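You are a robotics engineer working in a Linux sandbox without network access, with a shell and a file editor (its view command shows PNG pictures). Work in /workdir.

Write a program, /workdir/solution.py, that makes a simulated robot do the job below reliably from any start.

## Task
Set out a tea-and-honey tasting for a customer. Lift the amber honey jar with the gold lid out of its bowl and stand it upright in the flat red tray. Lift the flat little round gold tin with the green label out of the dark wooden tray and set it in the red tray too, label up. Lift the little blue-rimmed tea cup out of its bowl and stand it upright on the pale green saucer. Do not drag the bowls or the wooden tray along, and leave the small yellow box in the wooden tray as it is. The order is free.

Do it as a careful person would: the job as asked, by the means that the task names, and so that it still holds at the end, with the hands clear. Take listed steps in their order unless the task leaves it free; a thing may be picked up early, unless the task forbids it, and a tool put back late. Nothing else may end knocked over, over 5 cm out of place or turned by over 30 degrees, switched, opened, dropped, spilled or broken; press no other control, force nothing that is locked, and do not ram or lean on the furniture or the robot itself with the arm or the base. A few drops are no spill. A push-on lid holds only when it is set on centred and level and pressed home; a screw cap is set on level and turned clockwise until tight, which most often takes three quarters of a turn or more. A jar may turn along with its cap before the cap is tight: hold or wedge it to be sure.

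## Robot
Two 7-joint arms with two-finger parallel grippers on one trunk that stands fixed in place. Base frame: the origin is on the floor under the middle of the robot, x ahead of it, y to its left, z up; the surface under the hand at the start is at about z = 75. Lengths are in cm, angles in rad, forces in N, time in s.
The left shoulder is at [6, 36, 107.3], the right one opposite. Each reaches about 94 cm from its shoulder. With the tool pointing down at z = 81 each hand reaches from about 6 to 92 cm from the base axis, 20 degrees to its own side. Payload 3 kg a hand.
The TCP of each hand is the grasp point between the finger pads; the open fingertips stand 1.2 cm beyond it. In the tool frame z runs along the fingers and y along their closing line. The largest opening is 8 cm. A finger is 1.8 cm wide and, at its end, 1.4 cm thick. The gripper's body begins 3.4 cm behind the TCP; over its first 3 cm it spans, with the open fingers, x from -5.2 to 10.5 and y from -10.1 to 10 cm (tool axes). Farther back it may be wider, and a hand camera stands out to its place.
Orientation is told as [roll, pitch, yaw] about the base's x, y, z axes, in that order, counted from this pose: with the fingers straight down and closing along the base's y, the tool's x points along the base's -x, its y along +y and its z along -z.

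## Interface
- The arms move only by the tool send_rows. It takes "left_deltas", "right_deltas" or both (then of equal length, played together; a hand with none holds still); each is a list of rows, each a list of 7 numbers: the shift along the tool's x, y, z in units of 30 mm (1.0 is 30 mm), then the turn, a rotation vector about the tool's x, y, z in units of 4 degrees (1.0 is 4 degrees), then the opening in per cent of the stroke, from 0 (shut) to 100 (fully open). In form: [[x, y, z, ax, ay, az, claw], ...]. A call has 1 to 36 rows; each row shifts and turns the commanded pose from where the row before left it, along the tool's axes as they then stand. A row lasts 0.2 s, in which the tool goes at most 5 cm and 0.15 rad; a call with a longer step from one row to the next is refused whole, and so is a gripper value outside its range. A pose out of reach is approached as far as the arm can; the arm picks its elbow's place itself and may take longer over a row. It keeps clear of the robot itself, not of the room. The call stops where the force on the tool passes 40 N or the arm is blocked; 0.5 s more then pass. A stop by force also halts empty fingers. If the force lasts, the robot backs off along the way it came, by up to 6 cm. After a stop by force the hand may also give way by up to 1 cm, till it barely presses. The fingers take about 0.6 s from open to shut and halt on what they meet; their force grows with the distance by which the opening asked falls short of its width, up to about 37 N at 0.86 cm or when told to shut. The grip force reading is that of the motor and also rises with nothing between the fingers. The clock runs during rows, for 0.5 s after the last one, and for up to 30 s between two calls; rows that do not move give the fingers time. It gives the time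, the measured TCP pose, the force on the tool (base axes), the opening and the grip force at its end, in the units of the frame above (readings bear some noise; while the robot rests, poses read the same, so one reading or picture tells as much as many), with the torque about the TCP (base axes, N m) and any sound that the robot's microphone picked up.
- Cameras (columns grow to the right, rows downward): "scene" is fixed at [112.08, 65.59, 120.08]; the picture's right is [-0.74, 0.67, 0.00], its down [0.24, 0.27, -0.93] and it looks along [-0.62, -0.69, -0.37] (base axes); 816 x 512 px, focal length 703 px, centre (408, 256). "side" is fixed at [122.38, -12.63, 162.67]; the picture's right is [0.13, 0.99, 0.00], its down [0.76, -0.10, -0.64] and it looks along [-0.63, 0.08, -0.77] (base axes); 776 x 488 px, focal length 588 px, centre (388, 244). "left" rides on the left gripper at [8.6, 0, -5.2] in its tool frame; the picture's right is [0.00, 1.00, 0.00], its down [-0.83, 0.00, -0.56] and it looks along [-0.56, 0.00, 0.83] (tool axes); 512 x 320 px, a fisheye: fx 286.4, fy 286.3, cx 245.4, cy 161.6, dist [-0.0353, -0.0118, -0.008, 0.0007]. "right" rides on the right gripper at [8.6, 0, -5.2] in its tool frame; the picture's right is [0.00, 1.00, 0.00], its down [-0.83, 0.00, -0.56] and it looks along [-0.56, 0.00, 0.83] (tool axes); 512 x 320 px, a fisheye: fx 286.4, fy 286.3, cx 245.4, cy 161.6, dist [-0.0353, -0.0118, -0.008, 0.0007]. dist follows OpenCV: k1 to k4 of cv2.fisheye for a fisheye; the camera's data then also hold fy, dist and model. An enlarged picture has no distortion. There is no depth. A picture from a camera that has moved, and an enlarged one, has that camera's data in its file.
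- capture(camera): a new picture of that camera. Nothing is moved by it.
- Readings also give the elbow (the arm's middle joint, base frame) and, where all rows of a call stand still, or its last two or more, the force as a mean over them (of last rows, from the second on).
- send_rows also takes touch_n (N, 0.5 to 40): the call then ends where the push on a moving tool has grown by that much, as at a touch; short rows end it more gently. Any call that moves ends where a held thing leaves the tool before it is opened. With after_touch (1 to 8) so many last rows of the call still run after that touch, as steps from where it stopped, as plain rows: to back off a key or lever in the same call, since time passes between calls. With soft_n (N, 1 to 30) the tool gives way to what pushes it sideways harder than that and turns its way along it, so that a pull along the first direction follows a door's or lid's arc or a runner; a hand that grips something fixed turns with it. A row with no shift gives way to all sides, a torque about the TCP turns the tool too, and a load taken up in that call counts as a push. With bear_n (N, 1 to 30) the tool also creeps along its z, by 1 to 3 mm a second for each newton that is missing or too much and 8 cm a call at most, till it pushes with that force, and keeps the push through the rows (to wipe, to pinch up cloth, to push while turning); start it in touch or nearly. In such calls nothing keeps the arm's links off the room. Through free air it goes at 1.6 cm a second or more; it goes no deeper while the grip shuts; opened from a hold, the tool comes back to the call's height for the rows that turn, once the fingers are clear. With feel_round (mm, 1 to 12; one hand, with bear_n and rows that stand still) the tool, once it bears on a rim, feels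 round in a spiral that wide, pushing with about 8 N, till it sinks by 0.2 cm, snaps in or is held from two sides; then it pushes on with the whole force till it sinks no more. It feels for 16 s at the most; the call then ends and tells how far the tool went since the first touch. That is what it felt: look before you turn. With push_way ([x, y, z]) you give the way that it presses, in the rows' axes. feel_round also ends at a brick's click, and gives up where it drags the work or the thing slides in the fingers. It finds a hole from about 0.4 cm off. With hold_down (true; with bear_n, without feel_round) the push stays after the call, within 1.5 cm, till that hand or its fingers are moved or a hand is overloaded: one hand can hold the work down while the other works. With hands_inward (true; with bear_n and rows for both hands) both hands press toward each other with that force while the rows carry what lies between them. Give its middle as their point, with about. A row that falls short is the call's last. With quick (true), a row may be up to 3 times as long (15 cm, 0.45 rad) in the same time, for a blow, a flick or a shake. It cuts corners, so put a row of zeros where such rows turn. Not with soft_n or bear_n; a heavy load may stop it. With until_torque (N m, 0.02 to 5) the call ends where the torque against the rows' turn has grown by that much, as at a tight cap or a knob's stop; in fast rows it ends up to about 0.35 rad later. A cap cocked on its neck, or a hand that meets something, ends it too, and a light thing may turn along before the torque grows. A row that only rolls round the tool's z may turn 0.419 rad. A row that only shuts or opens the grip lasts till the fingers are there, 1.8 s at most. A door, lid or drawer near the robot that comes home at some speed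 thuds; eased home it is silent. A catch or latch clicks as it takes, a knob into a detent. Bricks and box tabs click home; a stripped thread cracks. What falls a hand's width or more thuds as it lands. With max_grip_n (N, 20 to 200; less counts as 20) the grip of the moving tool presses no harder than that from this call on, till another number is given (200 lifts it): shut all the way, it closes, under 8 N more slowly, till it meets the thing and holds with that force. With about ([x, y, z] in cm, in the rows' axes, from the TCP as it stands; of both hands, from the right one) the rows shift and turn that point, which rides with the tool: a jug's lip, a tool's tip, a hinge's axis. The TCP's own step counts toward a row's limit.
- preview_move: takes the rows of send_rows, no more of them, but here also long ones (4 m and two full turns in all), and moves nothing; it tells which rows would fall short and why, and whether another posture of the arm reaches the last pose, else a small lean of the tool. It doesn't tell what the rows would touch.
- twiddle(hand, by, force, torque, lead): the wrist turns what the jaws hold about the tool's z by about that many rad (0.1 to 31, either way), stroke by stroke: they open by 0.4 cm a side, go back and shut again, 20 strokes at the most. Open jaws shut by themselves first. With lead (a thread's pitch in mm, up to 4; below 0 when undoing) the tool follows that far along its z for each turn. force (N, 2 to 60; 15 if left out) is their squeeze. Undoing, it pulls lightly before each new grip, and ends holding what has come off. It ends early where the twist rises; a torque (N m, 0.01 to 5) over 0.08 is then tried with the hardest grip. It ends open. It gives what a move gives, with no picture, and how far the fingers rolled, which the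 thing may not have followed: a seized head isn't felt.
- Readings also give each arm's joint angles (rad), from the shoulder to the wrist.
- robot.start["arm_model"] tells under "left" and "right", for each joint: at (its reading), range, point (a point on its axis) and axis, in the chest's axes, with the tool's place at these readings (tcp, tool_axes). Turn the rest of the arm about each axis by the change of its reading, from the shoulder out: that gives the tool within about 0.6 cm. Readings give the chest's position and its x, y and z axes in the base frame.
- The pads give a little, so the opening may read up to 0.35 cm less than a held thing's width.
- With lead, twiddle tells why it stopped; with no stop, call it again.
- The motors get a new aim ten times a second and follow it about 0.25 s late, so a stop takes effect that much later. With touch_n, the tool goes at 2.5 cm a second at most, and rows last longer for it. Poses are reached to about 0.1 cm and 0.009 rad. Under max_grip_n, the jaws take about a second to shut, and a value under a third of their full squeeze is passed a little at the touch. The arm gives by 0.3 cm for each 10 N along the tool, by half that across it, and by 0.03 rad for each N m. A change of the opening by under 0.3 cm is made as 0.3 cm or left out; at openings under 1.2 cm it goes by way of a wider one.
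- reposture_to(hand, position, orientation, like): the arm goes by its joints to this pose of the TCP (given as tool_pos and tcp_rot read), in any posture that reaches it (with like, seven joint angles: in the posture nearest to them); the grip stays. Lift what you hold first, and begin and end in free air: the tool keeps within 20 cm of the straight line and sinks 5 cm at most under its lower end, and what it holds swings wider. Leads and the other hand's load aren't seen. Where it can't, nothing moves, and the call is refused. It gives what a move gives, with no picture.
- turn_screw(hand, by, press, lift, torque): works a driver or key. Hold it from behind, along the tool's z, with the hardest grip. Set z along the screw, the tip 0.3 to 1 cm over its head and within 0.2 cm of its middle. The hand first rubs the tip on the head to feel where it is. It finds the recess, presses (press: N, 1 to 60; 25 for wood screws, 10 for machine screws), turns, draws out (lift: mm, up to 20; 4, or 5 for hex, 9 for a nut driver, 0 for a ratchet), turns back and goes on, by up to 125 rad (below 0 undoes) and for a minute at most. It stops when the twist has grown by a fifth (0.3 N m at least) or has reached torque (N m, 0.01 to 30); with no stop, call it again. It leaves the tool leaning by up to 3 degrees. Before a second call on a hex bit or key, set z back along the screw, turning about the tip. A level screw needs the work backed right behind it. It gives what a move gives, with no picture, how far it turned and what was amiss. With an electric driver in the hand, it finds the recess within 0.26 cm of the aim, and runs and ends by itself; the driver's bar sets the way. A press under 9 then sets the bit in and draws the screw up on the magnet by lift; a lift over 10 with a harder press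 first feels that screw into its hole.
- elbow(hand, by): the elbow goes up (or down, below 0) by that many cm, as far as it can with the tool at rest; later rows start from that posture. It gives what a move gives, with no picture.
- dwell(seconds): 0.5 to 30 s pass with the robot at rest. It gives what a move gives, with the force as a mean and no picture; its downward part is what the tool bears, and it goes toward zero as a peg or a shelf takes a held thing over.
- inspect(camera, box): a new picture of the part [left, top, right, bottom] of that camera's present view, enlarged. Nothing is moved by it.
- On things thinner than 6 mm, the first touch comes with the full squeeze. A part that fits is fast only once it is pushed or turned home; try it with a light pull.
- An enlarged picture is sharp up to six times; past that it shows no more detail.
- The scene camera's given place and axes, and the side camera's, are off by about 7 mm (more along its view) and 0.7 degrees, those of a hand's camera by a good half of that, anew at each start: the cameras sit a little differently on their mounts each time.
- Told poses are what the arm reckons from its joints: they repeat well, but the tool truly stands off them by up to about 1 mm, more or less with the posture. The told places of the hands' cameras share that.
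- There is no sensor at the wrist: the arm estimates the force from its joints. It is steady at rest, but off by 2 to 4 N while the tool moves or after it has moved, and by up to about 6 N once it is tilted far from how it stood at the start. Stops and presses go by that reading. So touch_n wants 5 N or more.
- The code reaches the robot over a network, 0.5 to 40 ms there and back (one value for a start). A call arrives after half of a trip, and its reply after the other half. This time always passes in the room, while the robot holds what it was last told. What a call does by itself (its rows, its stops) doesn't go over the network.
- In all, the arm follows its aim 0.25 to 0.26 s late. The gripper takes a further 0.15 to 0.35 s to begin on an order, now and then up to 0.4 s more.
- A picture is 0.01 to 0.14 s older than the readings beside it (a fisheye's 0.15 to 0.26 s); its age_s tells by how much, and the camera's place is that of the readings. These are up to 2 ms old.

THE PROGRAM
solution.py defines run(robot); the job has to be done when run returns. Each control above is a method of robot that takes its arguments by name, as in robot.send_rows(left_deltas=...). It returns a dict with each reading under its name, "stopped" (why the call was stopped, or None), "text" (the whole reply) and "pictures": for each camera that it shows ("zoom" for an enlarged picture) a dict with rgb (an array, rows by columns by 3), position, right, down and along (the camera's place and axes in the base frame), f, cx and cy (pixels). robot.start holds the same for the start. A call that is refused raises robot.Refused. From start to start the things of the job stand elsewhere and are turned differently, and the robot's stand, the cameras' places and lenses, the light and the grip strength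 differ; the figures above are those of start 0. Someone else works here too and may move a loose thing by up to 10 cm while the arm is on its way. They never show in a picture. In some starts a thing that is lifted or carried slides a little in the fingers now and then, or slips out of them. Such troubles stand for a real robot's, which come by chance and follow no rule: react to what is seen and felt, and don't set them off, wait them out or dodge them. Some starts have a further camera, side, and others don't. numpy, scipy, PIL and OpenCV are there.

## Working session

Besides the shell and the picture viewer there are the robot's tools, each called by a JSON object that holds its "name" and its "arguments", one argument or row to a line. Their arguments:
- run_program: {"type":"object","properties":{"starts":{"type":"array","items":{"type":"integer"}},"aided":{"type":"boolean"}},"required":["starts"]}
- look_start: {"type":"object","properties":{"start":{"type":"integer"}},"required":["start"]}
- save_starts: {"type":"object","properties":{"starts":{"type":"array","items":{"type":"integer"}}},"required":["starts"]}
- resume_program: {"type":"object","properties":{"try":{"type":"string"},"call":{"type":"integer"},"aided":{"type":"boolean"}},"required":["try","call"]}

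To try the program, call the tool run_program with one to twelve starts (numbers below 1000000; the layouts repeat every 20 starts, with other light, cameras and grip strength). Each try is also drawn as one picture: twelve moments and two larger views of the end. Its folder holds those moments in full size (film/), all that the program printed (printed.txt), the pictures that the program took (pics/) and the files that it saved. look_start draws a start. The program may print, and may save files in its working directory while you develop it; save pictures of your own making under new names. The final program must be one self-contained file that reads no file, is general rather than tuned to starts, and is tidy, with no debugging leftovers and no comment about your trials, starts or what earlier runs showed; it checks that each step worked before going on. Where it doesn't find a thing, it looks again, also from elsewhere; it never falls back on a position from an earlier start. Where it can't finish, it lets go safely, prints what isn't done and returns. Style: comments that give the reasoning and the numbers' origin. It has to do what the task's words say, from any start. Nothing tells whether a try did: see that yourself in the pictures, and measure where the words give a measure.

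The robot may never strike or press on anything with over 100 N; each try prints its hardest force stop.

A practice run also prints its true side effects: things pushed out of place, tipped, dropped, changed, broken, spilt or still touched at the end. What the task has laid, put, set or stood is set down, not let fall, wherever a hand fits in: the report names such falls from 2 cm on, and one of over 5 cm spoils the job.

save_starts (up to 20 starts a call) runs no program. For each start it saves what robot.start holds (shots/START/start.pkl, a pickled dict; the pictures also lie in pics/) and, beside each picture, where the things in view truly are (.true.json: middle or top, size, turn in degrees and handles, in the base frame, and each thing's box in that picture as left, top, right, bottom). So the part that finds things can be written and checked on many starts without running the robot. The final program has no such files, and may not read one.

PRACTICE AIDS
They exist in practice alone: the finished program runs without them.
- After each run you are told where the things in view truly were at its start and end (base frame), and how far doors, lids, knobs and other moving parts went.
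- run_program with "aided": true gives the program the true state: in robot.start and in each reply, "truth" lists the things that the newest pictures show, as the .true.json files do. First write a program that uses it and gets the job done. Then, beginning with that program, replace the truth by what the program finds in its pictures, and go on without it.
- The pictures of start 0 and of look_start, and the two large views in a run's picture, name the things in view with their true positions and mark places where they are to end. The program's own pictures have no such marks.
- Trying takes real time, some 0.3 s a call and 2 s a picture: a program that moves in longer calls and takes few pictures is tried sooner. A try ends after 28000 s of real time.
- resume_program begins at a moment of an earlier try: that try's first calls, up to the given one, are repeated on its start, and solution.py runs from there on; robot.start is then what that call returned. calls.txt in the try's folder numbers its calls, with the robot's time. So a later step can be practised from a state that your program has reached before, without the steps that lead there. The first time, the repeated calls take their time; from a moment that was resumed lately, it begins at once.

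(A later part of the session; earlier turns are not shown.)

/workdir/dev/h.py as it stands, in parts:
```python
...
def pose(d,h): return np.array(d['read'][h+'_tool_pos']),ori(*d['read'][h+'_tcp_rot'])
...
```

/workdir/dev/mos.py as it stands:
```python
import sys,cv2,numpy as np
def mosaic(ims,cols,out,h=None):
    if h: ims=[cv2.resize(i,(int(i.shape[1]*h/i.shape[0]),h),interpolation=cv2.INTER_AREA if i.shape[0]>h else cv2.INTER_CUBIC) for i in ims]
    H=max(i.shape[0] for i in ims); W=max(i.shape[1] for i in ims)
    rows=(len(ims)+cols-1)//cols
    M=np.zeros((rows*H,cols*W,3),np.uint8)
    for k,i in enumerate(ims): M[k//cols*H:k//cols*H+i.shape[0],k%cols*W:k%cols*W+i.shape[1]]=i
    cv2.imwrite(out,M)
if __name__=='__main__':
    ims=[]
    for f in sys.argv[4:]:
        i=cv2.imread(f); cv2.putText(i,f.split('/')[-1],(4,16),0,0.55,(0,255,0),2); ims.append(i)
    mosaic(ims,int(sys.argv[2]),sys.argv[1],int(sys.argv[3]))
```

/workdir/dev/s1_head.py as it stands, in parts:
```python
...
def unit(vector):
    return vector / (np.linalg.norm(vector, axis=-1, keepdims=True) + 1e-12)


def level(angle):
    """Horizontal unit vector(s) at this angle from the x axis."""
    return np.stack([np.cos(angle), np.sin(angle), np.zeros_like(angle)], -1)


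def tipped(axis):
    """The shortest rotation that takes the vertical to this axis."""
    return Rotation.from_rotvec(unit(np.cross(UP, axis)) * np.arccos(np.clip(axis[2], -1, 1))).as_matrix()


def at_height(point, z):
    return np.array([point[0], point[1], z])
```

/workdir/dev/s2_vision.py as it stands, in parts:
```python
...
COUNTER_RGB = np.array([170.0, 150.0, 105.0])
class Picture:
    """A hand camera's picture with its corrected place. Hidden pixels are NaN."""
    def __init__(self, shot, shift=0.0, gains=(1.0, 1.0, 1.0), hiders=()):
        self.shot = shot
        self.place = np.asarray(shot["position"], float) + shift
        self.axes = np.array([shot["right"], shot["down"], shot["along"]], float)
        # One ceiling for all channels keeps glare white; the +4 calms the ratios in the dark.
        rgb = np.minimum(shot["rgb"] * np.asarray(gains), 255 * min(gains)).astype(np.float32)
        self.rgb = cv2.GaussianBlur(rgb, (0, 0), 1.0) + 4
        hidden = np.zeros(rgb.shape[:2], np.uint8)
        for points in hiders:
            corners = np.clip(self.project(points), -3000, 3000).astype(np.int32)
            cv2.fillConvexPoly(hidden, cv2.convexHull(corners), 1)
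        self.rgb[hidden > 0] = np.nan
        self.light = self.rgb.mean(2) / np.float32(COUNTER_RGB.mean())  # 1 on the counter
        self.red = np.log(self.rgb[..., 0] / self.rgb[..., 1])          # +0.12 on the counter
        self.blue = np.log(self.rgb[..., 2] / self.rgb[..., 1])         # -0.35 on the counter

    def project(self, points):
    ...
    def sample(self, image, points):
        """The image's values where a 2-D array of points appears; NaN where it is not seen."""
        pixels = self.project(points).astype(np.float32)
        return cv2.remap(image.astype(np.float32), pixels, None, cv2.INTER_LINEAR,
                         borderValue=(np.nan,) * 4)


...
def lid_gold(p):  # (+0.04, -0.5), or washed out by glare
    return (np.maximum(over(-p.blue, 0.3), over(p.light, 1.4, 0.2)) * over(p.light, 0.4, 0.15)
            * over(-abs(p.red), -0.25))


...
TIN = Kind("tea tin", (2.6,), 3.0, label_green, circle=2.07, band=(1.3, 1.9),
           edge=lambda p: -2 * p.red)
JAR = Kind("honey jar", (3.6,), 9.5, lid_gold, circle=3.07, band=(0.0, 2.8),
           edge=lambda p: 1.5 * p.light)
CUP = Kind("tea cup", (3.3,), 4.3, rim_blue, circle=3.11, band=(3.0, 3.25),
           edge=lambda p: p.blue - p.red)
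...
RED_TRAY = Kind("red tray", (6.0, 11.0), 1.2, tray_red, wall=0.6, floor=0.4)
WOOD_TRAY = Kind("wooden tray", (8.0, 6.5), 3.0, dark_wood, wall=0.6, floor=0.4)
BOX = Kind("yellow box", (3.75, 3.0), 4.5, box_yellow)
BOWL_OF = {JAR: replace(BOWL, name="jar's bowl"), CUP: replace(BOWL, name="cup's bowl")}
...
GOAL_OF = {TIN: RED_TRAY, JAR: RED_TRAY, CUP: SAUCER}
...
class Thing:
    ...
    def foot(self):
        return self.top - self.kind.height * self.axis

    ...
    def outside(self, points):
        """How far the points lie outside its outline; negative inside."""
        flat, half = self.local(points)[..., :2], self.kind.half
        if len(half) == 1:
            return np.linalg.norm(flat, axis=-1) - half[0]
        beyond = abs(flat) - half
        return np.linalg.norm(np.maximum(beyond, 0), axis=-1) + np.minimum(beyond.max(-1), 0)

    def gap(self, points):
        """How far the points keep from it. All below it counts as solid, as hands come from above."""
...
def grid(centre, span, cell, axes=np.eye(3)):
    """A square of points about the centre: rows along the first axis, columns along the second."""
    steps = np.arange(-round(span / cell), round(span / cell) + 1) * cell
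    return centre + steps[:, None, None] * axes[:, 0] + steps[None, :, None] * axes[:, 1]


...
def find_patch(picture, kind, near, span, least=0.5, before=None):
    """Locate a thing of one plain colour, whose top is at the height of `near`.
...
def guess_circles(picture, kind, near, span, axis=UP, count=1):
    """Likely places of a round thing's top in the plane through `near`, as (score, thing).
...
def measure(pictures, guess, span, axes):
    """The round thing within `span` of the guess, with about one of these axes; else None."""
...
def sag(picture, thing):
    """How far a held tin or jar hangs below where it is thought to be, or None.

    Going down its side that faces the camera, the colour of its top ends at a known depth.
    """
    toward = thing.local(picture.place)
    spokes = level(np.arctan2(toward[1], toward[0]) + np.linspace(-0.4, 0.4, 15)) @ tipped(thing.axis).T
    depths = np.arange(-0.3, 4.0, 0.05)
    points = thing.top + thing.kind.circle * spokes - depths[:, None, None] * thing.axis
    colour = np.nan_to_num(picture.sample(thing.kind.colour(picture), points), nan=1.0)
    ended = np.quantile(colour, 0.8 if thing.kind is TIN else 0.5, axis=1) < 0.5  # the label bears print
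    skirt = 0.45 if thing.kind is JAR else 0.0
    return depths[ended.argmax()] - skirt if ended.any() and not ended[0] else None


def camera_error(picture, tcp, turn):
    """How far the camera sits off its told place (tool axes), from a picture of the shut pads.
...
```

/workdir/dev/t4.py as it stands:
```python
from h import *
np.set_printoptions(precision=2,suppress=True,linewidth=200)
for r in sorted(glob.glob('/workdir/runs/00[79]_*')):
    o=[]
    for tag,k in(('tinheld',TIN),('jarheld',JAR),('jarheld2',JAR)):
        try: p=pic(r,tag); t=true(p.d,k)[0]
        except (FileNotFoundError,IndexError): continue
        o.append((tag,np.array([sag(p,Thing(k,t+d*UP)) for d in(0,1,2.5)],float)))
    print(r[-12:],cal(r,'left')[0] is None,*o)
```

```bash
cd /workdir/dev && sed -i 's/over(p.light, 1.4, 0.2)) \* over(p.light, 0.4, 0.15)/over(p.light, 1.4, 0.2)) * over(p.light, 0.22)/; s/depths = np.arange(-0.3, 4.0, 0.05)/depths = np.arange(-0.8, 4.0, 0.05)/' s2_vision.py && python t4.py | sed 's/array//g' | grep 009_start3
cat > s3_arm.py <<'E'
# ------------------------------------------------------------------------------------------------
# The arms
# ------------------------------------------------------------------------------------------------

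FULL_OPENING = 8.0
TIP = 1.2               # the fingertips stand this far beyond the TCP ...
PALM = 3.4              # ... and the gripper's body begins this far behind it
REACH = 70.8            # shoulder to wrist; the stretched arm has 71.9
TRAVEL = COUNTER + 15   # with the TCP this high, the empty hand clears the jar in its bowl
TOUCH = 6.5             # N; the force estimate wanders by up to 4 N in free motion


class Setback(Exception):
    """A step did not work out; the job looks again and starts that thing anew."""


def attitude(heading, tilt):
    """Tool axes with the camera toward `heading` and the fingers tilted that way from straight down.

    Heading away from the robot, a tilt adds reach, lifts the camera and steepens its view.
    """
    ahead = level(heading)
    x, z = ahead * np.cos(tilt) + UP * np.sin(tilt), ahead * np.sin(tilt) - UP * np.cos(tilt)
    return np.stack([x, np.cross(z, x), z], -1)


def finger_points(opening, side):
    """One finger's corners in tool axes: 1.8 wide, 1.4 thick at its end, flaring toward the body."""
    section = [(0.0, TIP), (0.45, TIP), (0.9, TIP), (1.35, TIP), (1.35, -0.5), (2.0, -1.4), (2.65, -2.2),
               (2.65, -PALM), (0.0, -0.6)]
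    return np.array([[x, side * (opening / 2 + y), z] for x in (-0.9, 0, 0.9) for y, z in section])


def hand_points(opening):
    """The hand's underside in tool axes: fingers, body, and the camera's bracket across it."""
    body = [[x, y, z] for x, z in ((-3, -5), (-2, -PALM), (2, -PALM), (3, -5)) for y in np.linspace(-10, 10, 17)]
    bracket = [[x, y, -PALM] for x in np.linspace(-5.2, 10.5, 13) for y in (-2.5, 0, 2.5)]
    return np.concatenate([finger_points(opening, -1), finger_points(opening, 1), body, bracket])


class Arm:
    def __init__(self, robot, side):
        self.robot, self.side = robot, side
        self.mirror = 1 if side == "left" else -1
        self.shoulder = np.add(robot.start["chest position"], robot.start["arm_model"][side]["point"][0])
        self.read(robot.start)
        self.opening = FULL_OPENING
        self.lens = robot.start["pictures"][side]
        first = Picture(self.lens)
        self.camera_place = (first.place - self.tcp) @ self.turn
        self.camera_axes = first.axes @ self.turn
        self.camera_error, self.gains = np.zeros(3), np.ones(3)

    def read(self, reply):
        self.tcp = np.array(reply[f"{self.side}_tool_pos"])
        self.turn = Rotation.from_euler("xyz", reply[f"{self.side}_tcp_rot"]).as_matrix() @ np.diag([-1, 1, -1])
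        self.width = reply[f"{self.side}_width"]
        self.squeeze = reply[f"{self.side}_grasp_force"]

    # -- what it can reach -------------------------------------------------------------------------

    def bearing(self, point):
        away = point - self.shoulder
        return np.arctan2(away[..., 1], away[..., 0])

    def roll(self, tcp, turn):
        """How far the wrist is rolled back from 'camera on the far side'; it has -29 to 299 degrees."""
        x = turn[:, 0] @ tipped(-turn[:, 2])
        roll = self.mirror * (np.arctan2(x[1], x[0]) - self.bearing(tcp))
        return (roll + 45 * DEG) % (360 * DEG) - 45 * DEG

    def stretch(self, tcp, turn):
        """Distance from the shoulder to the wrist, which is 20.7 behind the TCP and 8.8 off its axis."""
        to_shoulder = self.shoulder - (tcp - 20.7 * turn[..., 2])
        along = (to_shoulder * turn[..., 2]).sum(-1)
        return np.hypot(along, np.linalg.norm(np.cross(to_shoulder, turn[..., 2]), axis=-1) - 8.8)

    def can_follow(self, poses):
        rows = self.rows(poses, step=30, swing=0.8)
        return "fall short" not in self.robot.preview_move(**{f"{self.side}_deltas": rows[:36]})["text"]

    # -- moving ------------------------------------------------------------------------------------

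    def rows(self, poses, step, swing=0.12):
        """Rows through the (tcp, turn) poses; the wrist always rolls the way that is open to it."""
        rows, tcp, turn = [], self.tcp, self.turn
        for end, end_turn in poses:
            start, fingers, roll = tcp, turn[:, 2], self.roll(tcp, turn)
            rolling, tilting = self.roll(end, end_turn) - roll, end_turn[:, 2] - fingers
            heading = self.bearing(start) + self.mirror * roll
            veer = self.bearing(end) - self.bearing(start) + self.mirror * rolling
            count = int(max(np.linalg.norm(end - start) / step, (abs(veer) + np.linalg.norm(tilting)) / swing)) + 1
            for part in np.arange(1, count + 1) / count:
                to = start + part * (end - start)
                to_turn = tipped(-unit(fingers + part * tilting)) @ attitude(heading + part * veer, 0.0)
                spin = Rotation.from_matrix(turn.T @ to_turn).as_rotvec() / (4 * DEG)
                rows.append(np.r_[(to - tcp) @ turn / 3, spin, 100 * self.opening / FULL_OPENING].tolist())
                tcp, turn = to, to_turn
        return rows

    def move(self, poses, step=4.0, touch=None, rest=0):
        """Follow the poses, `step` cm a row, then rest for some rows. False if it was stopped."""
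        rows = self.rows(poses, step) + [[0.0] * 6 + [100 * self.opening / FULL_OPENING]] * rest
        guard = {"touch_n": touch} if touch else {}
        for first in range(0, len(rows), 36):
            reply = self.robot.send_rows(**{f"{self.side}_deltas": rows[first:first + 36]}, **guard)
            self.read(reply)
            if reply["stopped"]:
                return False
        return True

    def shift(self, by, **how):
        return self.move([(self.tcp + by, self.turn)], **how)

    def set_opening(self, opening):
        self.opening = opening
        # With a hair of motion in it, the row does not wait for fingers that a thing holds back.
        self.shift(0.01 * UP, rest=5)

    def travel(self, tcp, turn, opening=FULL_OPENING):
        """Take the empty hand straight up, across above everything, and straight down."""
        if np.linalg.norm((tcp - self.tcp)[:2]) > 1 or np.trace(turn.T @ self.turn) < 2.99:
            if self.tcp[2] < TRAVEL - 0.5:
                self.move([self.raised(self.tcp, self.turn)])
            self.opening = opening
            self.move([self.raised(tcp, turn)])
        self.opening = opening
        # The rest at the end lets the arm settle: a picture is up to 0.26 s older than its pose.
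        if not self.move([(tcp, turn)], step=2.5, rest=2) or np.linalg.norm(self.tcp - tcp) > 1:
            raise Setback(f"the {self.side} hand did not get to {np.round(tcp, 1)}")

    def raised(self, tcp, turn):
        """The pose lifted to travelling height, drawn in a little where the arm is too short for that."""
        return self.drawn_in(at_height(tcp, max(tcp[2], TRAVEL)), turn), turn

    def drawn_in(self, tcp, turn):
        while self.stretch(tcp, turn) > REACH + 0.5:
            tcp = tcp - 0.5 * level(self.bearing(tcp))
        return tcp

    # -- looking -----------------------------------------------------------------------------------

    def face(self, point, distance, tilt, roll=0.0, opening=FULL_OPENING):
        """Aim the camera at a point from this distance."""
        turn = attitude(self.bearing(point) + self.mirror * roll, tilt)
        tcp = point - turn @ (self.camera_place + distance * self.camera_axes[2])
        self.travel(*self.raised(tcp, turn), opening)

    def picture(self, point=None, radius=0.0, hiders=()):
        """The whole view, or a sharper enlargement of `radius` about a point. The fingers are masked."""
        if point is None:
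            shot = self.robot.capture(camera=self.side)["pictures"][self.side]
        else:
            view = Picture(self.lens)
            view.place, view.axes = self.tcp + self.turn @ self.camera_place, self.camera_axes @ self.turn.T
            size = np.array(view.light.shape[::-1])
            half = min(self.lens["f"] * np.arctan2(radius, np.linalg.norm(point - view.place)), size[1] / 2)
            middle = np.clip(view.project(point), half, size - half)
            box = [int(edge) for edge in np.r_[middle - half, middle + half]]
            shot = self.robot.inspect(camera=self.side, box=box)["pictures"]["zoom"]
        fingers = [np.concatenate([finger_points(self.width + spare, side) * [1.3, 1, 1.15] for spare in (-0.4, 0.4)])
                   for side in (-1, 1)]
        return Picture(shot, self.turn @ self.camera_error, self.gains,
                       [self.tcp + points @ self.turn.T for points in fingers] + list(hiders))

    def calibrate(self, station):
        """Find the camera's true place; where the pads show badly against the ground, try elsewhere."""
        for offset in ([0, 0, 0], [0, -14, 0], [0, 14, 0], [-8, 0, 0], [-8, -14, 0]):
            self.face(station + offset, 38, 25 * DEG, opening=0.0)
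            error = camera_error(Picture(self.picture(self.tcp, 2.4).shot), self.tcp, self.turn)
            if error is not None and self.width < 0.1:
                self.camera_error = error
                return
        print(f"The {self.side} camera could not be calibrated; going by its told place.")

    def park(self):
        self.travel(np.array([58.0, self.shoulder[1], COUNTER + 28]), attitude(self.mirror * 20 * DEG, 0.0))


E
cat > s4_plan.py <<'E'
# ------------------------------------------------------------------------------------------------
# Planning grips and ways
# ------------------------------------------------------------------------------------------------

# Inside its bowl there is no room for a finger beside the cup, so the fingers go into the cup
# and spread. At that depth it stops them near 2.2; told 3.0, they show whether it is still there.
CUP_ENTRY, CUP_SPREAD = 1.3, 3.0
CARRY_GAP = {TIN: 1.2, JAR: 1.8, CUP: 1.3}  # under a carried thing: room to sag, yet little to fall


@dataclass(frozen=True)
class Grip:
    """How the hand sits on a round thing, whatever the heading."""
    tilt: float     # of the fingers from the thing's axis
    depth: float    # of the TCP below the thing's top
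    opening: float  # on the way in and out
    cost: float = 0.0
    inside: bool = False

    @property
    def top(self):
        """The middle of the thing's top in tool axes."""
        # In the cup it is the fingertips, not the TCP, that have to be on its axis.
        ahead = TIP * np.sin(self.tilt) if self.inside else 0.0
        return np.array([ahead, 0, self.depth]) @ attitude(0.0, self.tilt)


def grips_for(kind):
    """The grips on a thing, the best first."""
    grips = []
    for tilt in np.array([-20, -10, 0, 5, 10, 15, 20, 25, 30, 37, 45]) * DEG:
        if kind is TIN:  # the fingertips' low corner stays 0.35 above its foot, or more where cramped
            depth = kind.height - 0.35 - TIP * np.cos(tilt) - 0.9 * np.sin(abs(tilt))
            grips += [Grip(tilt, depth - less, opening, 2 * abs(tilt - 15 * DEG) + less + 7.0 - opening)
                      for less in (0, 0.6, 1.3) for opening in (7.0, 6.3, 5.8)]
        elif kind is JAR:  # as deep as the lid's edge lets the palm come, to get past the shoulder
            depth = (PALM - 0.35 - 3.15 * np.sin(abs(tilt))) / np.cos(tilt)
            grips.append(Grip(tilt, depth, FULL_OPENING, 4 * abs(tilt - 5 * DEG)))
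        elif abs(tilt) < 31 * DEG:
            grips.append(Grip(tilt, 1.66 - TIP * np.cos(tilt), CUP_ENTRY, 3 * abs(tilt - 15 * DEG), inside=True))
    return sorted(grips, key=lambda grip: grip.cost)


def clearance(points, things):
    """The least gap between each set of points and the things or the counter."""
    gaps = points[..., 2] - COUNTER
    for thing in things:
        gaps = np.minimum(gaps, thing.gap(points))
    return gaps.min(-1)


def best_pose(arm, grip, tops, things, axis=UP, costs=(0.0,)):
    """The best hand pose with this grip on a thing whose top is at one of `tops`: (cost, tcp, turn)."""
    rolls = np.arange(-20, 281, 10) * DEG
    tops = np.reshape(tops, (-1, 1, 3))
    turns = tipped(axis) @ attitude(arm.bearing(tops) + arm.mirror * rolls, grip.tilt)
    tcps = tops - turns @ grip.top
    stretch = arm.stretch(tcps, turns)
    cost = np.reshape(costs, (-1, 1)) + 0.5 * abs(rolls - 10 * DEG) + 0.3 * np.maximum(stretch - REACH + 2, 0)
    usable = (stretch < REACH) & (turns[..., 2, 2] < -np.cos(55 * DEG))
    points = tcps[usable, None] + np.einsum("nij,pj->npi", turns[usable], hand_points(grip.opening))
    # Heights are known well and may be cut fine; to the sides, ample room is preferred.
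    room = clearance(points + 0.5 * UP, things)
    cost[usable] += np.where(clearance(points, things) > 0.12, 3 * np.maximum(0.7 - room, 0), np.inf)
    cost[~usable] = np.inf
    best = np.unravel_index(cost.argmin(), cost.shape)
    return cost[best], tcps[best], turns[best]


def places_on(goal, kind, things):
    """Where on its goal a thing may stand, as places of its top and their costs."""
    turn = Rotation.from_euler("z", goal.yaw).as_matrix()
    spots = grid(at_height(goal.top, COUNTER + goal.kind.floor), 8, 0.75, turn).reshape(-1, 3)
    wanted = goal.top
    if goal.kind is RED_TRAY:  # side by side, the jar at the end that it comes from
        left = turn[:, 1] * np.sign(turn[1, 1] - 0.5 * turn[0, 1])
        wanted = goal.top + (5.25 if kind is JAR else -3.0) * left
    room = -goal.outside(spots) - goal.kind.wall - (0.0 if kind is CUP else 0.5)
    for other in things:
        if other.kind in GOAL_OF:
            room = np.minimum(room, other.outside(spots) - 0.7)
    if kind is TIN and not any(other.kind is JAR and goal.outside(other.foot) < 0 for other in things):
        room = np.minimum(room, kind.radius - (spots - goal.top) @ left - 1.4)  # leaves the jar its half
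    spots = spots[room > kind.radius]
    costs = 0.4 * np.linalg.norm((spots - wanted)[:, :2], axis=1)
    return spots + kind.height * UP, costs


def ground_height(spots, radius, things):
    """The height of whatever stands within `radius` of each spot."""
    heights = np.full(len(spots), COUNTER)
    for thing in things:
        if thing.lean > 0:
            hull = thing.hull()
            near = np.linalg.norm((spots[:, None] - hull)[..., :2], axis=-1).min(1) < radius + 1
            top = hull[:, 2].max()
        else:
            near, top = thing.outside(spots) < radius, thing.top[2]
        heights[near] = np.maximum(heights[near], top)
    return heights


def low_way(kind, start, end, things):
    """Places for a carried thing's foot, 1.5 apart, that keep just above what lies beneath.

    The way bows to one side if that takes it past something instead of over it.
    """
    line = at_height(end - start, 0)
    parts = np.linspace(0, 1, int(np.linalg.norm(line) / 1.5) + 2)[:, None]
    aside = unit(np.cross(UP, line)) * np.minimum(1, 4 * np.minimum(parts, 1 - parts))
    ways = []
    for bow in (0, -3, 3, -5.5, 5.5):
        spots = start + parts * line + bow * aside
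        heights = ground_height(spots, kind.radius + 1.0, things)
        ways.append((heights.mean() + 0.05 * abs(bow), spots, heights))
    _, spots, heights = min(ways[:1 if len(parts) < 12 else None], key=lambda way: way[0])
    # It is up one place before an edge, and climbs and sinks by 2 a place at the most.
    apart = abs(np.arange(len(spots))[:, None] - np.arange(len(spots)))
    spots[:, 2] = (heights - 2 * np.maximum(apart - 1, 0)).max(1) + CARRY_GAP[kind]
    return spots


E
cat > s5_job.py <<'E'
# ------------------------------------------------------------------------------------------------
# The job
# ------------------------------------------------------------------------------------------------

# Views from 38 cm onto these points cover all of the counter that the arms reach.
STATIONS = [np.array([x, y, COUNTER]) for x, y in
            ((77, 18), (77, -45), (72, 0), (72, -25), (72, 40), (72, -65), (86, 5), (86, -35))]
LEANING = [UP] + [unit(UP + np.tan(lean * DEG) * level(way * DEG))
                  for lean in (20, 40, 60) for way in np.arange(0.0, 360.0, 45)]
ATTEMPTS = 8  # for each thing


class Job:
    def __init__(self, robot):
        self.arms = [Arm(robot, "left"), Arm(robot, "right")]
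        self.arm = None      # the one at work; the other keeps out of its way
        self.things = {}     # where each kind was last seen
        self.overviews = []  # the first wide pictures, for a first idea of where things are
        self.held = None     # the kind in the hand, its grip, and its top and axis in tool axes

    def others(self, kind):
        return [thing for thing in self.things.values() if thing.kind is not kind]

    def use(self, arm):
        if self.arm not in (None, arm):
            self.arm.park()
        self.arm = arm
        return arm

    def arm_for(self, point):
        """The arm on that side; near the middle, the one that is at work already."""
        if self.arm and point[1] * self.arm.mirror > -16:
            return self.arm
        return self.use(self.arms[int(point[1] < 0)])

    # -- finding -----------------------------------------------------------------------------------

    def prepare(self):
        """Calibrate both cameras in place and colour, and take a first view of the counter."""
        for arm, station in zip(self.arms, STATIONS):
            arm.calibrate(station)
            arm.face(station, 38, 25 * DEG)
            raw = arm.picture()
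            colour = np.nanmedian(raw.sample(raw.rgb, grid(station, 12, 0.5, np.diag([1, 2, 1]))), (0, 1))
            arm.gains = COUNTER_RGB / (colour - 4)
            self.overviews.append(arm.picture())

    def wide_picture(self):
        """The whole view, with the jar masked: its lid and honey look like counter and tray."""
        return self.arm.picture(hiders=[self.things[JAR].hull(0.3)] if JAR in self.things else [])

    def hints(self, kind, pictures):
        """Where wide pictures suggest that a thing is, the likeliest first."""
        if not kind.circle:
            found = [find_patch(picture, kind, at_height(picture.place, COUNTER + kind.height), 38, 0.4)
                     for picture in pictures]
            return [thing for thing in found if thing]
        found = [guess for picture in pictures for raised in (0.4, 1.9)  # in a tray, in a bowl
                 for guess in guess_circles(picture, kind, at_height(picture.place, COUNTER + raised + kind.height),
                                            36, count=3)]
        hints = []
        for score, guess in sorted(found, key=lambda guess: -guess[0]):
            in_reach = min(np.linalg.norm((guess.top - arm.shoulder)[:2]) for arm in self.arms) < 90
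            if score > 0.08 and in_reach and all(np.linalg.norm(guess.top - hint.top) > 4 for hint in hints):
                hints.append(guess)
        return hints[:3]

    def examine(self, guess):
        """Look closely where a thing is guessed to be. Returns it as measured there, or None."""
        kind, arm = guess.kind, self.arm_for(guess.top)
        if not kind.circle:
            arm.face(guess.top, 27, 25 * DEG)
            picture = self.wide_picture()
            thing = find_patch(picture, kind, guess.top, 14, 0.25)
            if thing and kind is WOOD_TRAY:
                box = find_patch(picture, BOX, thing.foot + (kind.floor + BOX.height) * UP, 4.5)
                self.things.update({BOX: box} if box else {})
            return thing
        arm.face(guess.top, 21, 12 * DEG)  # a slanting view shows a lean far better than a plumb one
        pictures = [arm.picture(guess.top, kind.radius + 4)]
        thing = measure(pictures, guess, 4, [UP]) or measure(pictures, guess, 4, LEANING)
        if thing and thing.lean > 0:  # one view of a circle leaves two ways in which it may lean
            arm.face(thing.top, 21, 5 * DEG, roll=90 * DEG)
            pictures.append(arm.picture(thing.top, kind.radius + 3))
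            thing = measure(pictures, thing, 2, LEANING)
        if thing and kind in BOWL_OF:
            self.note_bowl(thing)
        return thing

    def note_bowl(self, thing):
        """Find the bowl around a thing. At first sight the task vouches for it, so a faint one will do."""
        kind = BOWL_OF[thing.kind]
        score, bowl = guess_circles(self.arm.picture(), kind, at_height(thing.foot, COUNTER + kind.height), 2.5)[0]
        if score > (0.45 if kind in self.things else 0.15):
            self.things[kind] = bowl

    def guesses(self, kind):
        """Places to examine for a thing: where it was last seen, around there, then everywhere."""
        last = self.things.get(kind)
        yield from [last] if last else self.hints(kind, self.overviews)
        for station in ([last.foot] if last else []) + sorted(
                STATIONS, key=lambda station: np.linalg.norm(station - last.top) if last else 0):
            self.arm_for(station).face(at_height(station, COUNTER), 32, 25 * DEG)
            yield from self.hints(kind, [self.arm.picture()])

    def locate(self, kind):
        for guess in self.guesses(kind):
            thing = self.examine(guess)
            if thing:
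                self.things[kind] = thing
                return thing
        raise NotFound(f"the {kind.name} was not found")

    # -- picking up --------------------------------------------------------------------------------

    def plan(self, thing, places):
        """The cheapest (arm, grip, tcp, turn) that can pick a thing and stand it at one of the places."""
        things = self.others(thing.kind)
        for arm in sorted(self.arms, key=lambda arm: np.linalg.norm(thing.top - arm.shoulder)):
            options = []
            for grip in grips_for(thing.kind):
                if sum(option[0] < grip.cost + 0.5 for option in options) >= 2:
                    break  # the remaining grips can hardly do better
                cost, *pick = best_pose(arm, grip, thing.top, things, thing.axis)
                if np.isfinite(cost):
                    more, *place = best_pose(arm, grip, places[0], things, costs=places[1])
                    options.append((grip.cost + cost + more, grip, pick, place))
            for cost, grip, pick, place in sorted(options, key=lambda option: option[0])[:10]:
                if np.isfinite(cost) and arm.can_follow([arm.raised(*pick), pick, place]):
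                    return arm, grip, *pick
        return None

    def approach(self, thing, grip, tcp, turn):
        """Hover with the fingertips 2 above a thing, and look whether it is still there.

        From so near, the camera's error hardly counts. Returns the thing and the TCP, corrected.
        """
        arm = self.arm
        arm.travel(at_height(tcp, thing.hull()[:, 2].max() + TIP + 2), turn, grip.opening)
        seen = measure([arm.picture(thing.top, thing.kind.radius + 2)], thing, 2, [thing.axis])
        if not seen or np.linalg.norm(seen.top - thing.top) > 0.7:
            raise Setback(f"the {thing.kind.name} is no longer where it was")
        return replace(thing, top=seen.top), tcp + seen.top - thing.top

    def pick(self, thing, grip, tcp, turn):
        arm = self.arm
        thing, tcp = self.approach(thing, grip, tcp, turn)
        arm.move([(at_height(tcp, arm.tcp[2] - 1), turn)])
        for _ in range(2):  # one touch may be the force estimate's doing; a second is real
            if arm.move([(tcp, turn)], step=0.4, touch=TOUCH) or arm.tcp[2] < tcp[2] + 0.4:
                break
            arm.shift(0.5 * UP)
        else:
            raise Setback(f"the hand met something on its way down to the {thing.kind.name}")
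        self.held = Held(thing.kind, grip, (thing.top - arm.tcp) @ arm.turn, thing.axis @ arm.turn)
        arm.set_opening(CUP_SPREAD if grip.inside else 0.0)
        self.check_hold()

    def nudge(self, thing):
        """Where the tin stands too near a wall for a finger, draw it clear with the fingertips on its lid."""
        things, arm = self.others(thing.kind), self.arm_for(thing.top)
        rim = thing.hull() + 0.3 * UP
        ways = [length * level(way * DEG) for length in (1.5, 2.2, 3.0) for way in np.arange(0.0, 360.0, 15)]
        # The wall that it touches now does not bar the way; nothing may come nearer than that.
        ways = np.array([way for way in ways if clearance(rim + way, things) > 0.2
                         and clearance(rim + way / 2, things) > min(clearance(rim, things), 0.1)])
        press = Grip(0.0, -TIP, 0.6)
        cost, tcp, turn = best_pose(arm, press, thing.top, things)
        if thing.kind is not TIN or thing.lean > 0 or not len(ways) or np.isinf(cost):
            raise Setback(f"no grip fits the {thing.kind.name}")
        grip = Grip(10 * DEG, 1.0, 6.5)
        _, free, free_turn = best_pose(arm, grip, thing.top + ways, things, costs=0.1 * np.linalg.norm(ways, axis=1))
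        way = free + free_turn @ grip.top - thing.top
        thing, tcp = self.approach(thing, press, tcp, turn)
        arm.move([(tcp + 0.5 * UP, turn)], step=0.4, touch=TOUCH)
        if not arm.move([(tcp - 0.5 * UP, turn)], step=0.08, touch=5):
            arm.shift(way, step=0.4, touch=15)
        self.things[thing.kind] = replace(thing, top=thing.top + way)

    # -- carrying and setting down -----------------------------------------------------------------

    def load(self):
        """The held thing as it hangs in the hand now."""
        arm, held = self.arm, self.held
        return Thing(held.kind, arm.tcp + arm.turn @ held.top, arm.turn @ held.axis)

    def check_hold(self):
        arm, load = self.arm, self.load()
        if self.held.grip.inside:
            holding = CUP_ENTRY + 0.2 < arm.width < CUP_SPREAD - 0.12
        else:  # a jar that has sagged hangs by its lid, which is 0.8 narrower
            holding = -1.3 < arm.width - 2 * load.kind.radius < 0.5 and arm.squeeze > 8
        if not holding:
            self.held = None
            self.things[load.kind] = Thing(load.kind, at_height(load.top, COUNTER + 0.5 + load.kind.height))
            raise Setback(f"the {load.kind.name} is not in the fingers")

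    def watch(self, goal):
        """Check the hold, and look how the load hangs and where its goal is. True if that has moved."""
        self.check_hold()
        load = self.load()
        picture = self.arm.picture()
        drop = sag(picture, load) if load.kind is not CUP else None
        if drop is not None and drop > 0.3:
            self.held.top = self.held.top - drop * self.held.axis
        if goal is None or goal.outside(load.foot) > 0:
            return False
        picture.hide([thing.hull(0.3) for thing in [self.load(), *self.others(load.kind)] if thing.kind in GOAL_OF])
        seen = find_patch(picture, goal.kind, goal.top, 14, 0.15, before=goal)
        if not seen:  # it has left the view: look from higher up
            self.arm.shift(8 * UP, step=2, rest=2)
            seen = find_patch(self.arm.picture(hiders=[self.load().hull(0.3)]), goal.kind, goal.top, 16, 0.12, goal)
            self.arm.shift(-8 * UP, step=0.5, touch=TOUCH)
        if not seen:
            raise Setback(f"the {goal.kind.name} is out of sight")
        if np.linalg.norm(seen.top - goal.top) + 10 * abs(np.sin(seen.yaw - goal.yaw)) < 0.8:
            return False
        self.things[goal.kind] = seen
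        return True

    def carry(self, tcp, turn):
        """Lift the load and take it low to above this pose, halting now and then to see how it hangs."""
        arm, load = self.arm, self.load()
        kind = load.kind
        way = low_way(kind, load.top, tcp + turn @ self.held.top, self.others(kind))
        upright = tipped(load.axis).T @ arm.turn
        rolls = np.linspace(arm.roll(arm.tcp, upright), arm.roll(tcp, turn), len(way))
        turns = attitude(arm.bearing(way) + arm.mirror * rolls, self.held.grip.tilt)
        arm.shift((way[0, 2] - load.hull()[:, 2].min()) * UP, step=1.5)
        for leg in np.array_split(np.arange(len(way)), -(-len(way) // 7)):
            self.watch(None)
            arm.move([(way[i] + kind.height * UP - turns[i] @ self.held.top, turns[i])
                      for i in range(max(leg[0] - 1, 0), leg[-1] + 1)], step=2.6, rest=1)
        self.check_hold()

    def lower(self, floor, goal):
        """Lower the load till it stands. False if its goal was moved from under it meanwhile."""
        arm = self.arm
        for _ in range(5):
            height = arm.tcp[2]
            # Short rows, since a stop takes effect a quarter of a second late.
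            touched = not arm.shift((floor - 0.7 - self.load().foot[2]) * UP, step=0.14, touch=TOUCH)
            if self.watch(goal):
                return False
            # A touch well above the floor may be the force estimate's doing, unless it comes again at once.
            if self.load().foot[2] < floor + 0.4 or (touched and height - arm.tcp[2] < 0.3):
                break
        return True

    def release(self):
        load, opening = self.load(), self.held.grip.opening
        self.things[load.kind], self.held = replace(load, axis=UP), None
        self.arm.set_opening(opening)
        self.arm.shift(5 * UP, step=1.2)

    def deliver(self, goal_kind):
        """Carry the load to its goal, follow that if it is moved, and stand the load on it."""
        kind = self.held.kind
        for _ in range(5):
            goal, things = self.things[goal_kind], self.others(kind)
            tops, costs = places_on(goal, kind, things)
            cost, tcp, turn = best_pose(self.arm, self.held.grip, tops, things, costs=costs)
            if np.isinf(cost):
                break
            self.carry(tcp, turn)
            if not self.watch(goal) and self.lower(COUNTER + goal_kind.floor, goal):
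                return self.release()
        raise Setback(f"the {kind.name} could not be brought onto the {goal_kind.name}")

    def put_aside(self):
        """Stand the load on the nearest free patch of the counter."""
        self.lower(COUNTER, None)
        self.release()

    # -- the whole ---------------------------------------------------------------------------------

    def stands_right(self, thing):
        goal = self.things[GOAL_OF[thing.kind]]
        within = -goal.outside(thing.foot) - goal.kind.wall - (2.8 if thing.kind is CUP else thing.kind.radius)
        return thing.lean < 7 * DEG and within > -0.2 and abs(thing.foot[2] - COUNTER - goal.kind.floor) < 0.7

    def settle(self, kind):
        """See to it that a thing stands on its goal. Returns whether anything had to be done."""
        for attempt in range(ATTEMPTS):
            try:
                goal = self.locate(GOAL_OF[kind])
                thing = self.locate(kind)
                if self.stands_right(thing):
                    return attempt > 0
                plan = self.plan(thing, places_on(goal, kind, self.others(kind)))
                if plan:
                    self.use(plan[0])
                    self.pick(thing, *plan[1:])
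                    self.deliver(goal.kind)
                else:
                    self.nudge(thing)
            except Setback as setback:
                print(f"Trying again: {setback}.")
                if self.held:
                    self.put_aside()
        raise NotFound(f"the {kind.name} is not on the {GOAL_OF[kind].name}")

    def run(self):
        self.prepare()
        for kind in (CUP, JAR, WOOD_TRAY):
            self.locate(kind)
        for kind in GOAL_OF:
            self.settle(kind)
        self.arm.park()


class NotFound(Exception):
    pass


@dataclass
class Held:
    kind: Kind
    grip: Grip
    top: np.ndarray
    axis: np.ndarray


def run(robot):
    Job(robot).run()
E
python - <<'E'
s=open('s2_vision.py').read()
s=s.replace('''(0, 0), 1.0) + 4
        hidden = np.zeros(rgb.shape[:2], np.uint8)
''','''(0, 0), 1.0) + 4
        self.hide(hiders)

    def hide(self, hiders):
        """Mask the outline of each set of points."""
        hidden = np.zeros(self.rgb.shape[:2], np.uint8)
''')
open('s2_vision.py','w').write(s)
E
cat > dbg.py <<'E'


# ---- development wrapper (not part of the final program)
import builtins, pickle, functools, time as _time
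np.set_printoptions(precision=2, suppress=True, linewidth=200)
_LOG = open('log.txt', 'w')
def _log(*a): builtins.print(*a, file=_LOG, flush=True)
def print(*a): builtins.print(*a); _log('PRINT', *a)
_N = {'honey jar':'jar','sample tea tin':'tin','tea cup':'cup','saucer':'saucer','void card tray':'red','tin tray':'wood','tea sample box':'box','tea bowl':'bowl'}
class _R:
    def __init__(s, r): s.r = r; s.start = r.start; s.Refused = r.Refused; s.n = 0; s.prev = {}; s.truth(r.start)
    def truth(s, o):
        for t in o.get('truth') or []:
            if t['name'] in _N:
                k = _N[t['name']] + ('LR'[t['centre'][1] < 0] if t['name'] == 'tea bowl' else ''); v = np.r_[t['centre'], t['tilt'] / 10]
                if k not in s.prev or abs(v - s.prev[k]).max() > .15: _log('      T', k, t['centre'], 'tilt', t['tilt'], 'z', t['foot_top_z'], 'yaw', t['yaw']); s.prev[k] = v
    def send_rows(s, **k):
        o = s.r.send_rows(**k); h = 'left' if 'left_deltas' in k else 'right'
        _log('   ', h[0], 't', o['time_s'], 'n', len(k[h + '_deltas']), o[h + '_tool_pos'], 'F', o[h + '_force'], 'w', o[h + '_width'], 'g', o[h + '_grasp_force'], 'q6 %.2f' % o[h + '_joint angles'][5], 'touch' * ('touch_n' in k), (o['stopped'] or '')[:90], *[l[:200] for l in o['text'].split('\n') if 'reach' in l or 'sound' in l or 'heard' in l])
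        s.truth(o); return o
    def preview_move(s, **k):
        o = s.r.preview_move(**k)
        if 'short' in o['text']: _log('    preview', o['text'][:200])
        return o
    def __getattr__(s, n): return getattr(s.r, n)
def _fmt(x):
    if isinstance(x, Thing): return '<%s %s lean %.0f@%.0f yaw %.0f>' % (x.kind.name, x.top, x.lean / DEG, np.arctan2(x.axis[1], x.axis[0]) / DEG, x.yaw / DEG)
    if isinstance(x, Kind): return x.name
    if isinstance(x, Arm): return x.side
    if isinstance(x, Grip): return 'G(%.0f d%.2f o%.1f%s)' % (x.tilt / DEG, x.depth, x.opening, ' in' * x.inside)
    if isinstance(x, Picture): return 'pic%s' % getattr(x, 'n', '')
    if isinstance(x, np.ndarray): return 'R(h%.0f t%.0f)' % (np.arctan2(x[1, 0], x[0, 0]) / DEG, np.arccos(min(1, -x[2, 2])) / DEG) if x.shape == (3, 3) else str(x) if x.size < 5 else 'arr%s' % (x.shape,)
    if isinstance(x, (list, tuple)): return '[' + ' '.join(map(_fmt, x[:5])) + ']'
    if isinstance(x, float): return '%.2f' % x
    return '' if isinstance(x, Job) else str(x)
def _wrap(f, pre=False):
    @functools.wraps(f)
    def g(*a, **k):
        if pre: _log(f.__name__, *map(_fmt, a))
        t = _time.process_time(); o = f(*a, **k)
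        if not pre: _log(f.__name__, *map(_fmt, a[:2]), '->', _fmt(o), '(%.1fs)' % (_time.process_time() - t))
        return o
    return g
for _n in ('examine', 'plan', 'approach', 'hints'): setattr(Job, _n, _wrap(getattr(Job, _n)))
for _n in ('carry', 'lower', 'release', 'nudge', 'put_aside', 'settle'): setattr(Job, _n, _wrap(getattr(Job, _n), True))
sag = _wrap(sag); camera_error = _wrap(camera_error); find_patch = _wrap(find_patch)
_pic = Arm.picture
def _picture(s, *a, **k):
    p = _pic(s, *a, **k); s.robot.n += 1; p.n = s.robot.n; _log('    pic', p.n, 'zoom' if a else '')
    d = dict(p.shot); d['rgb'] = cv2.imencode('.png', d['rgb'][:, :, ::-1])[1]
    pickle.dump(dict(shot=d, shift=s.turn @ s.camera_error, gains=s.gains, tcp=s.tcp, turn=s.turn, width=s.width, hidden=np.packbits(np.isnan(p.light))), open('q%03d.pkl' % p.n, 'wb'))
    return p
Arm.picture = _picture
_run = run
def run(robot): _run(_R(robot))
E
cat > mk.sh <<'E'
#!/bin/bash
# mk.sh [extra files]: build solution.py with the debug wrapper; mk.sh final: without
cd /workdir/dev; if [ "$1" = final ]; then cat s[0-9]_*.py > ../solution.py; else cat s[0-9]_*.py dbg.py "$@" > ../solution.py; fi; python -m py_compile ../solution.py; wc -l ../solution.py
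E
chmod +x mk.sh; ./mk.sh
```

```text
s/009_start3 False ('jarheld', ([0.05, 1.05, 2.55])) ('jarheld2', ([0. , 1. , 2.5]))
1090 ../solution.py
```

{"name": "run_program", "arguments": {
  "starts": [0],
  "aided": true
}}

```text
start 0: the program ran to its end; ended at 247 s after 204 calls; force stops 0; side effects: none; picture: runs/010_start0/film.png
truly, at the start (base frame, cm): honey jar middle [74.0, 34.3, 81.6], turned -90.0 degrees; void card tray bed top [74.0, -5.0, 75.4], turned -90.0 degrees; sample tea tin middle [70.0, 17.3, 76.9], turned -90.0 degrees; tea cup middle [71.0, -25.7, 77.8], turned -90.0 degrees; saucer middle [65.1, -46.7, 75.6], turned 57.0 degrees; tea sample box middle [77.3, 17.3, 77.6], turned -90.0 degrees; tea bowl middle [74.0, 34.3, 77.9], turned -90.0 degrees; tin tray middle [74.0, 17.3, 76.5], turned -90.0 degrees; tea bowl middle [71.0, -25.7, 77.9], turned -90.0 degrees; void card tray middle [74.0, -5.0, 75.6], turned -90.0 degrees; open gift box front flap middle [96.2, 12.0, 91.2], turned to 100.0 degrees (shut 0.0, open 170.0); tea box sleeve middle [92.0, 35.0, 75.1], turned -92.0 degrees
truly, at the end (base frame, cm): honey jar middle [74.0, 0.3, 80.1], turned -116.0 degrees; void card tray bed top [74.0, -5.0, 75.4], turned -90.0 degrees; sample tea tin middle [74.0, -8.0, 76.9], turned -106.0 degrees; tea cup middle [65.1, -46.4, 78.3], turned -109.0 degrees; saucer middle [65.1, -46.7, 75.6], turned 57.0 degrees; tea sample box middle [77.3, 17.3, 77.6], turned -90.0 degrees; tea bowl middle [74.0, 34.3, 77.9], turned -90.0 degrees; tea bowl middle [71.0, -25.7, 77.9], turned -90.0 degrees; tin tray middle [74.0, 17.3, 76.5], turned -90.0 degrees; tea box sleeve middle [92.0, 35.0, 75.1], turned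 -92.0 degrees; void card tray middle [74.0, -5.0, 75.6], turned -90.0 degrees
truly, parts that move: open gift box front flap turns from 0 (shut) to 170 (open) degrees: 100 at the start, 100 to 100 on the way, 100 at the end; open gift box rear flap turns from 0 (shut) to 170 (open) degrees: 100 at the start, 100 to 100 on the way, 100 at the end; air conditioner remote minus key slides from 0 (shut) to 2 (open) mm: -0 at the start, -0 to -0 on the way, -0 at the end; air conditioner remote plus key slides from 0 (shut) to 2 (open) mm: -0 at the start, -0 to -0 on the way, -0 at the end; tea scale tare key slides from 0 (shut) to 2 (open) mm: -0 at the start, -0 to -0 on the way, -0 at the end; air conditioner remote power key slides from 0 (shut) to 2 (open) mm: -0 at the start, -0 to -0 on the way, -0 at the end
```

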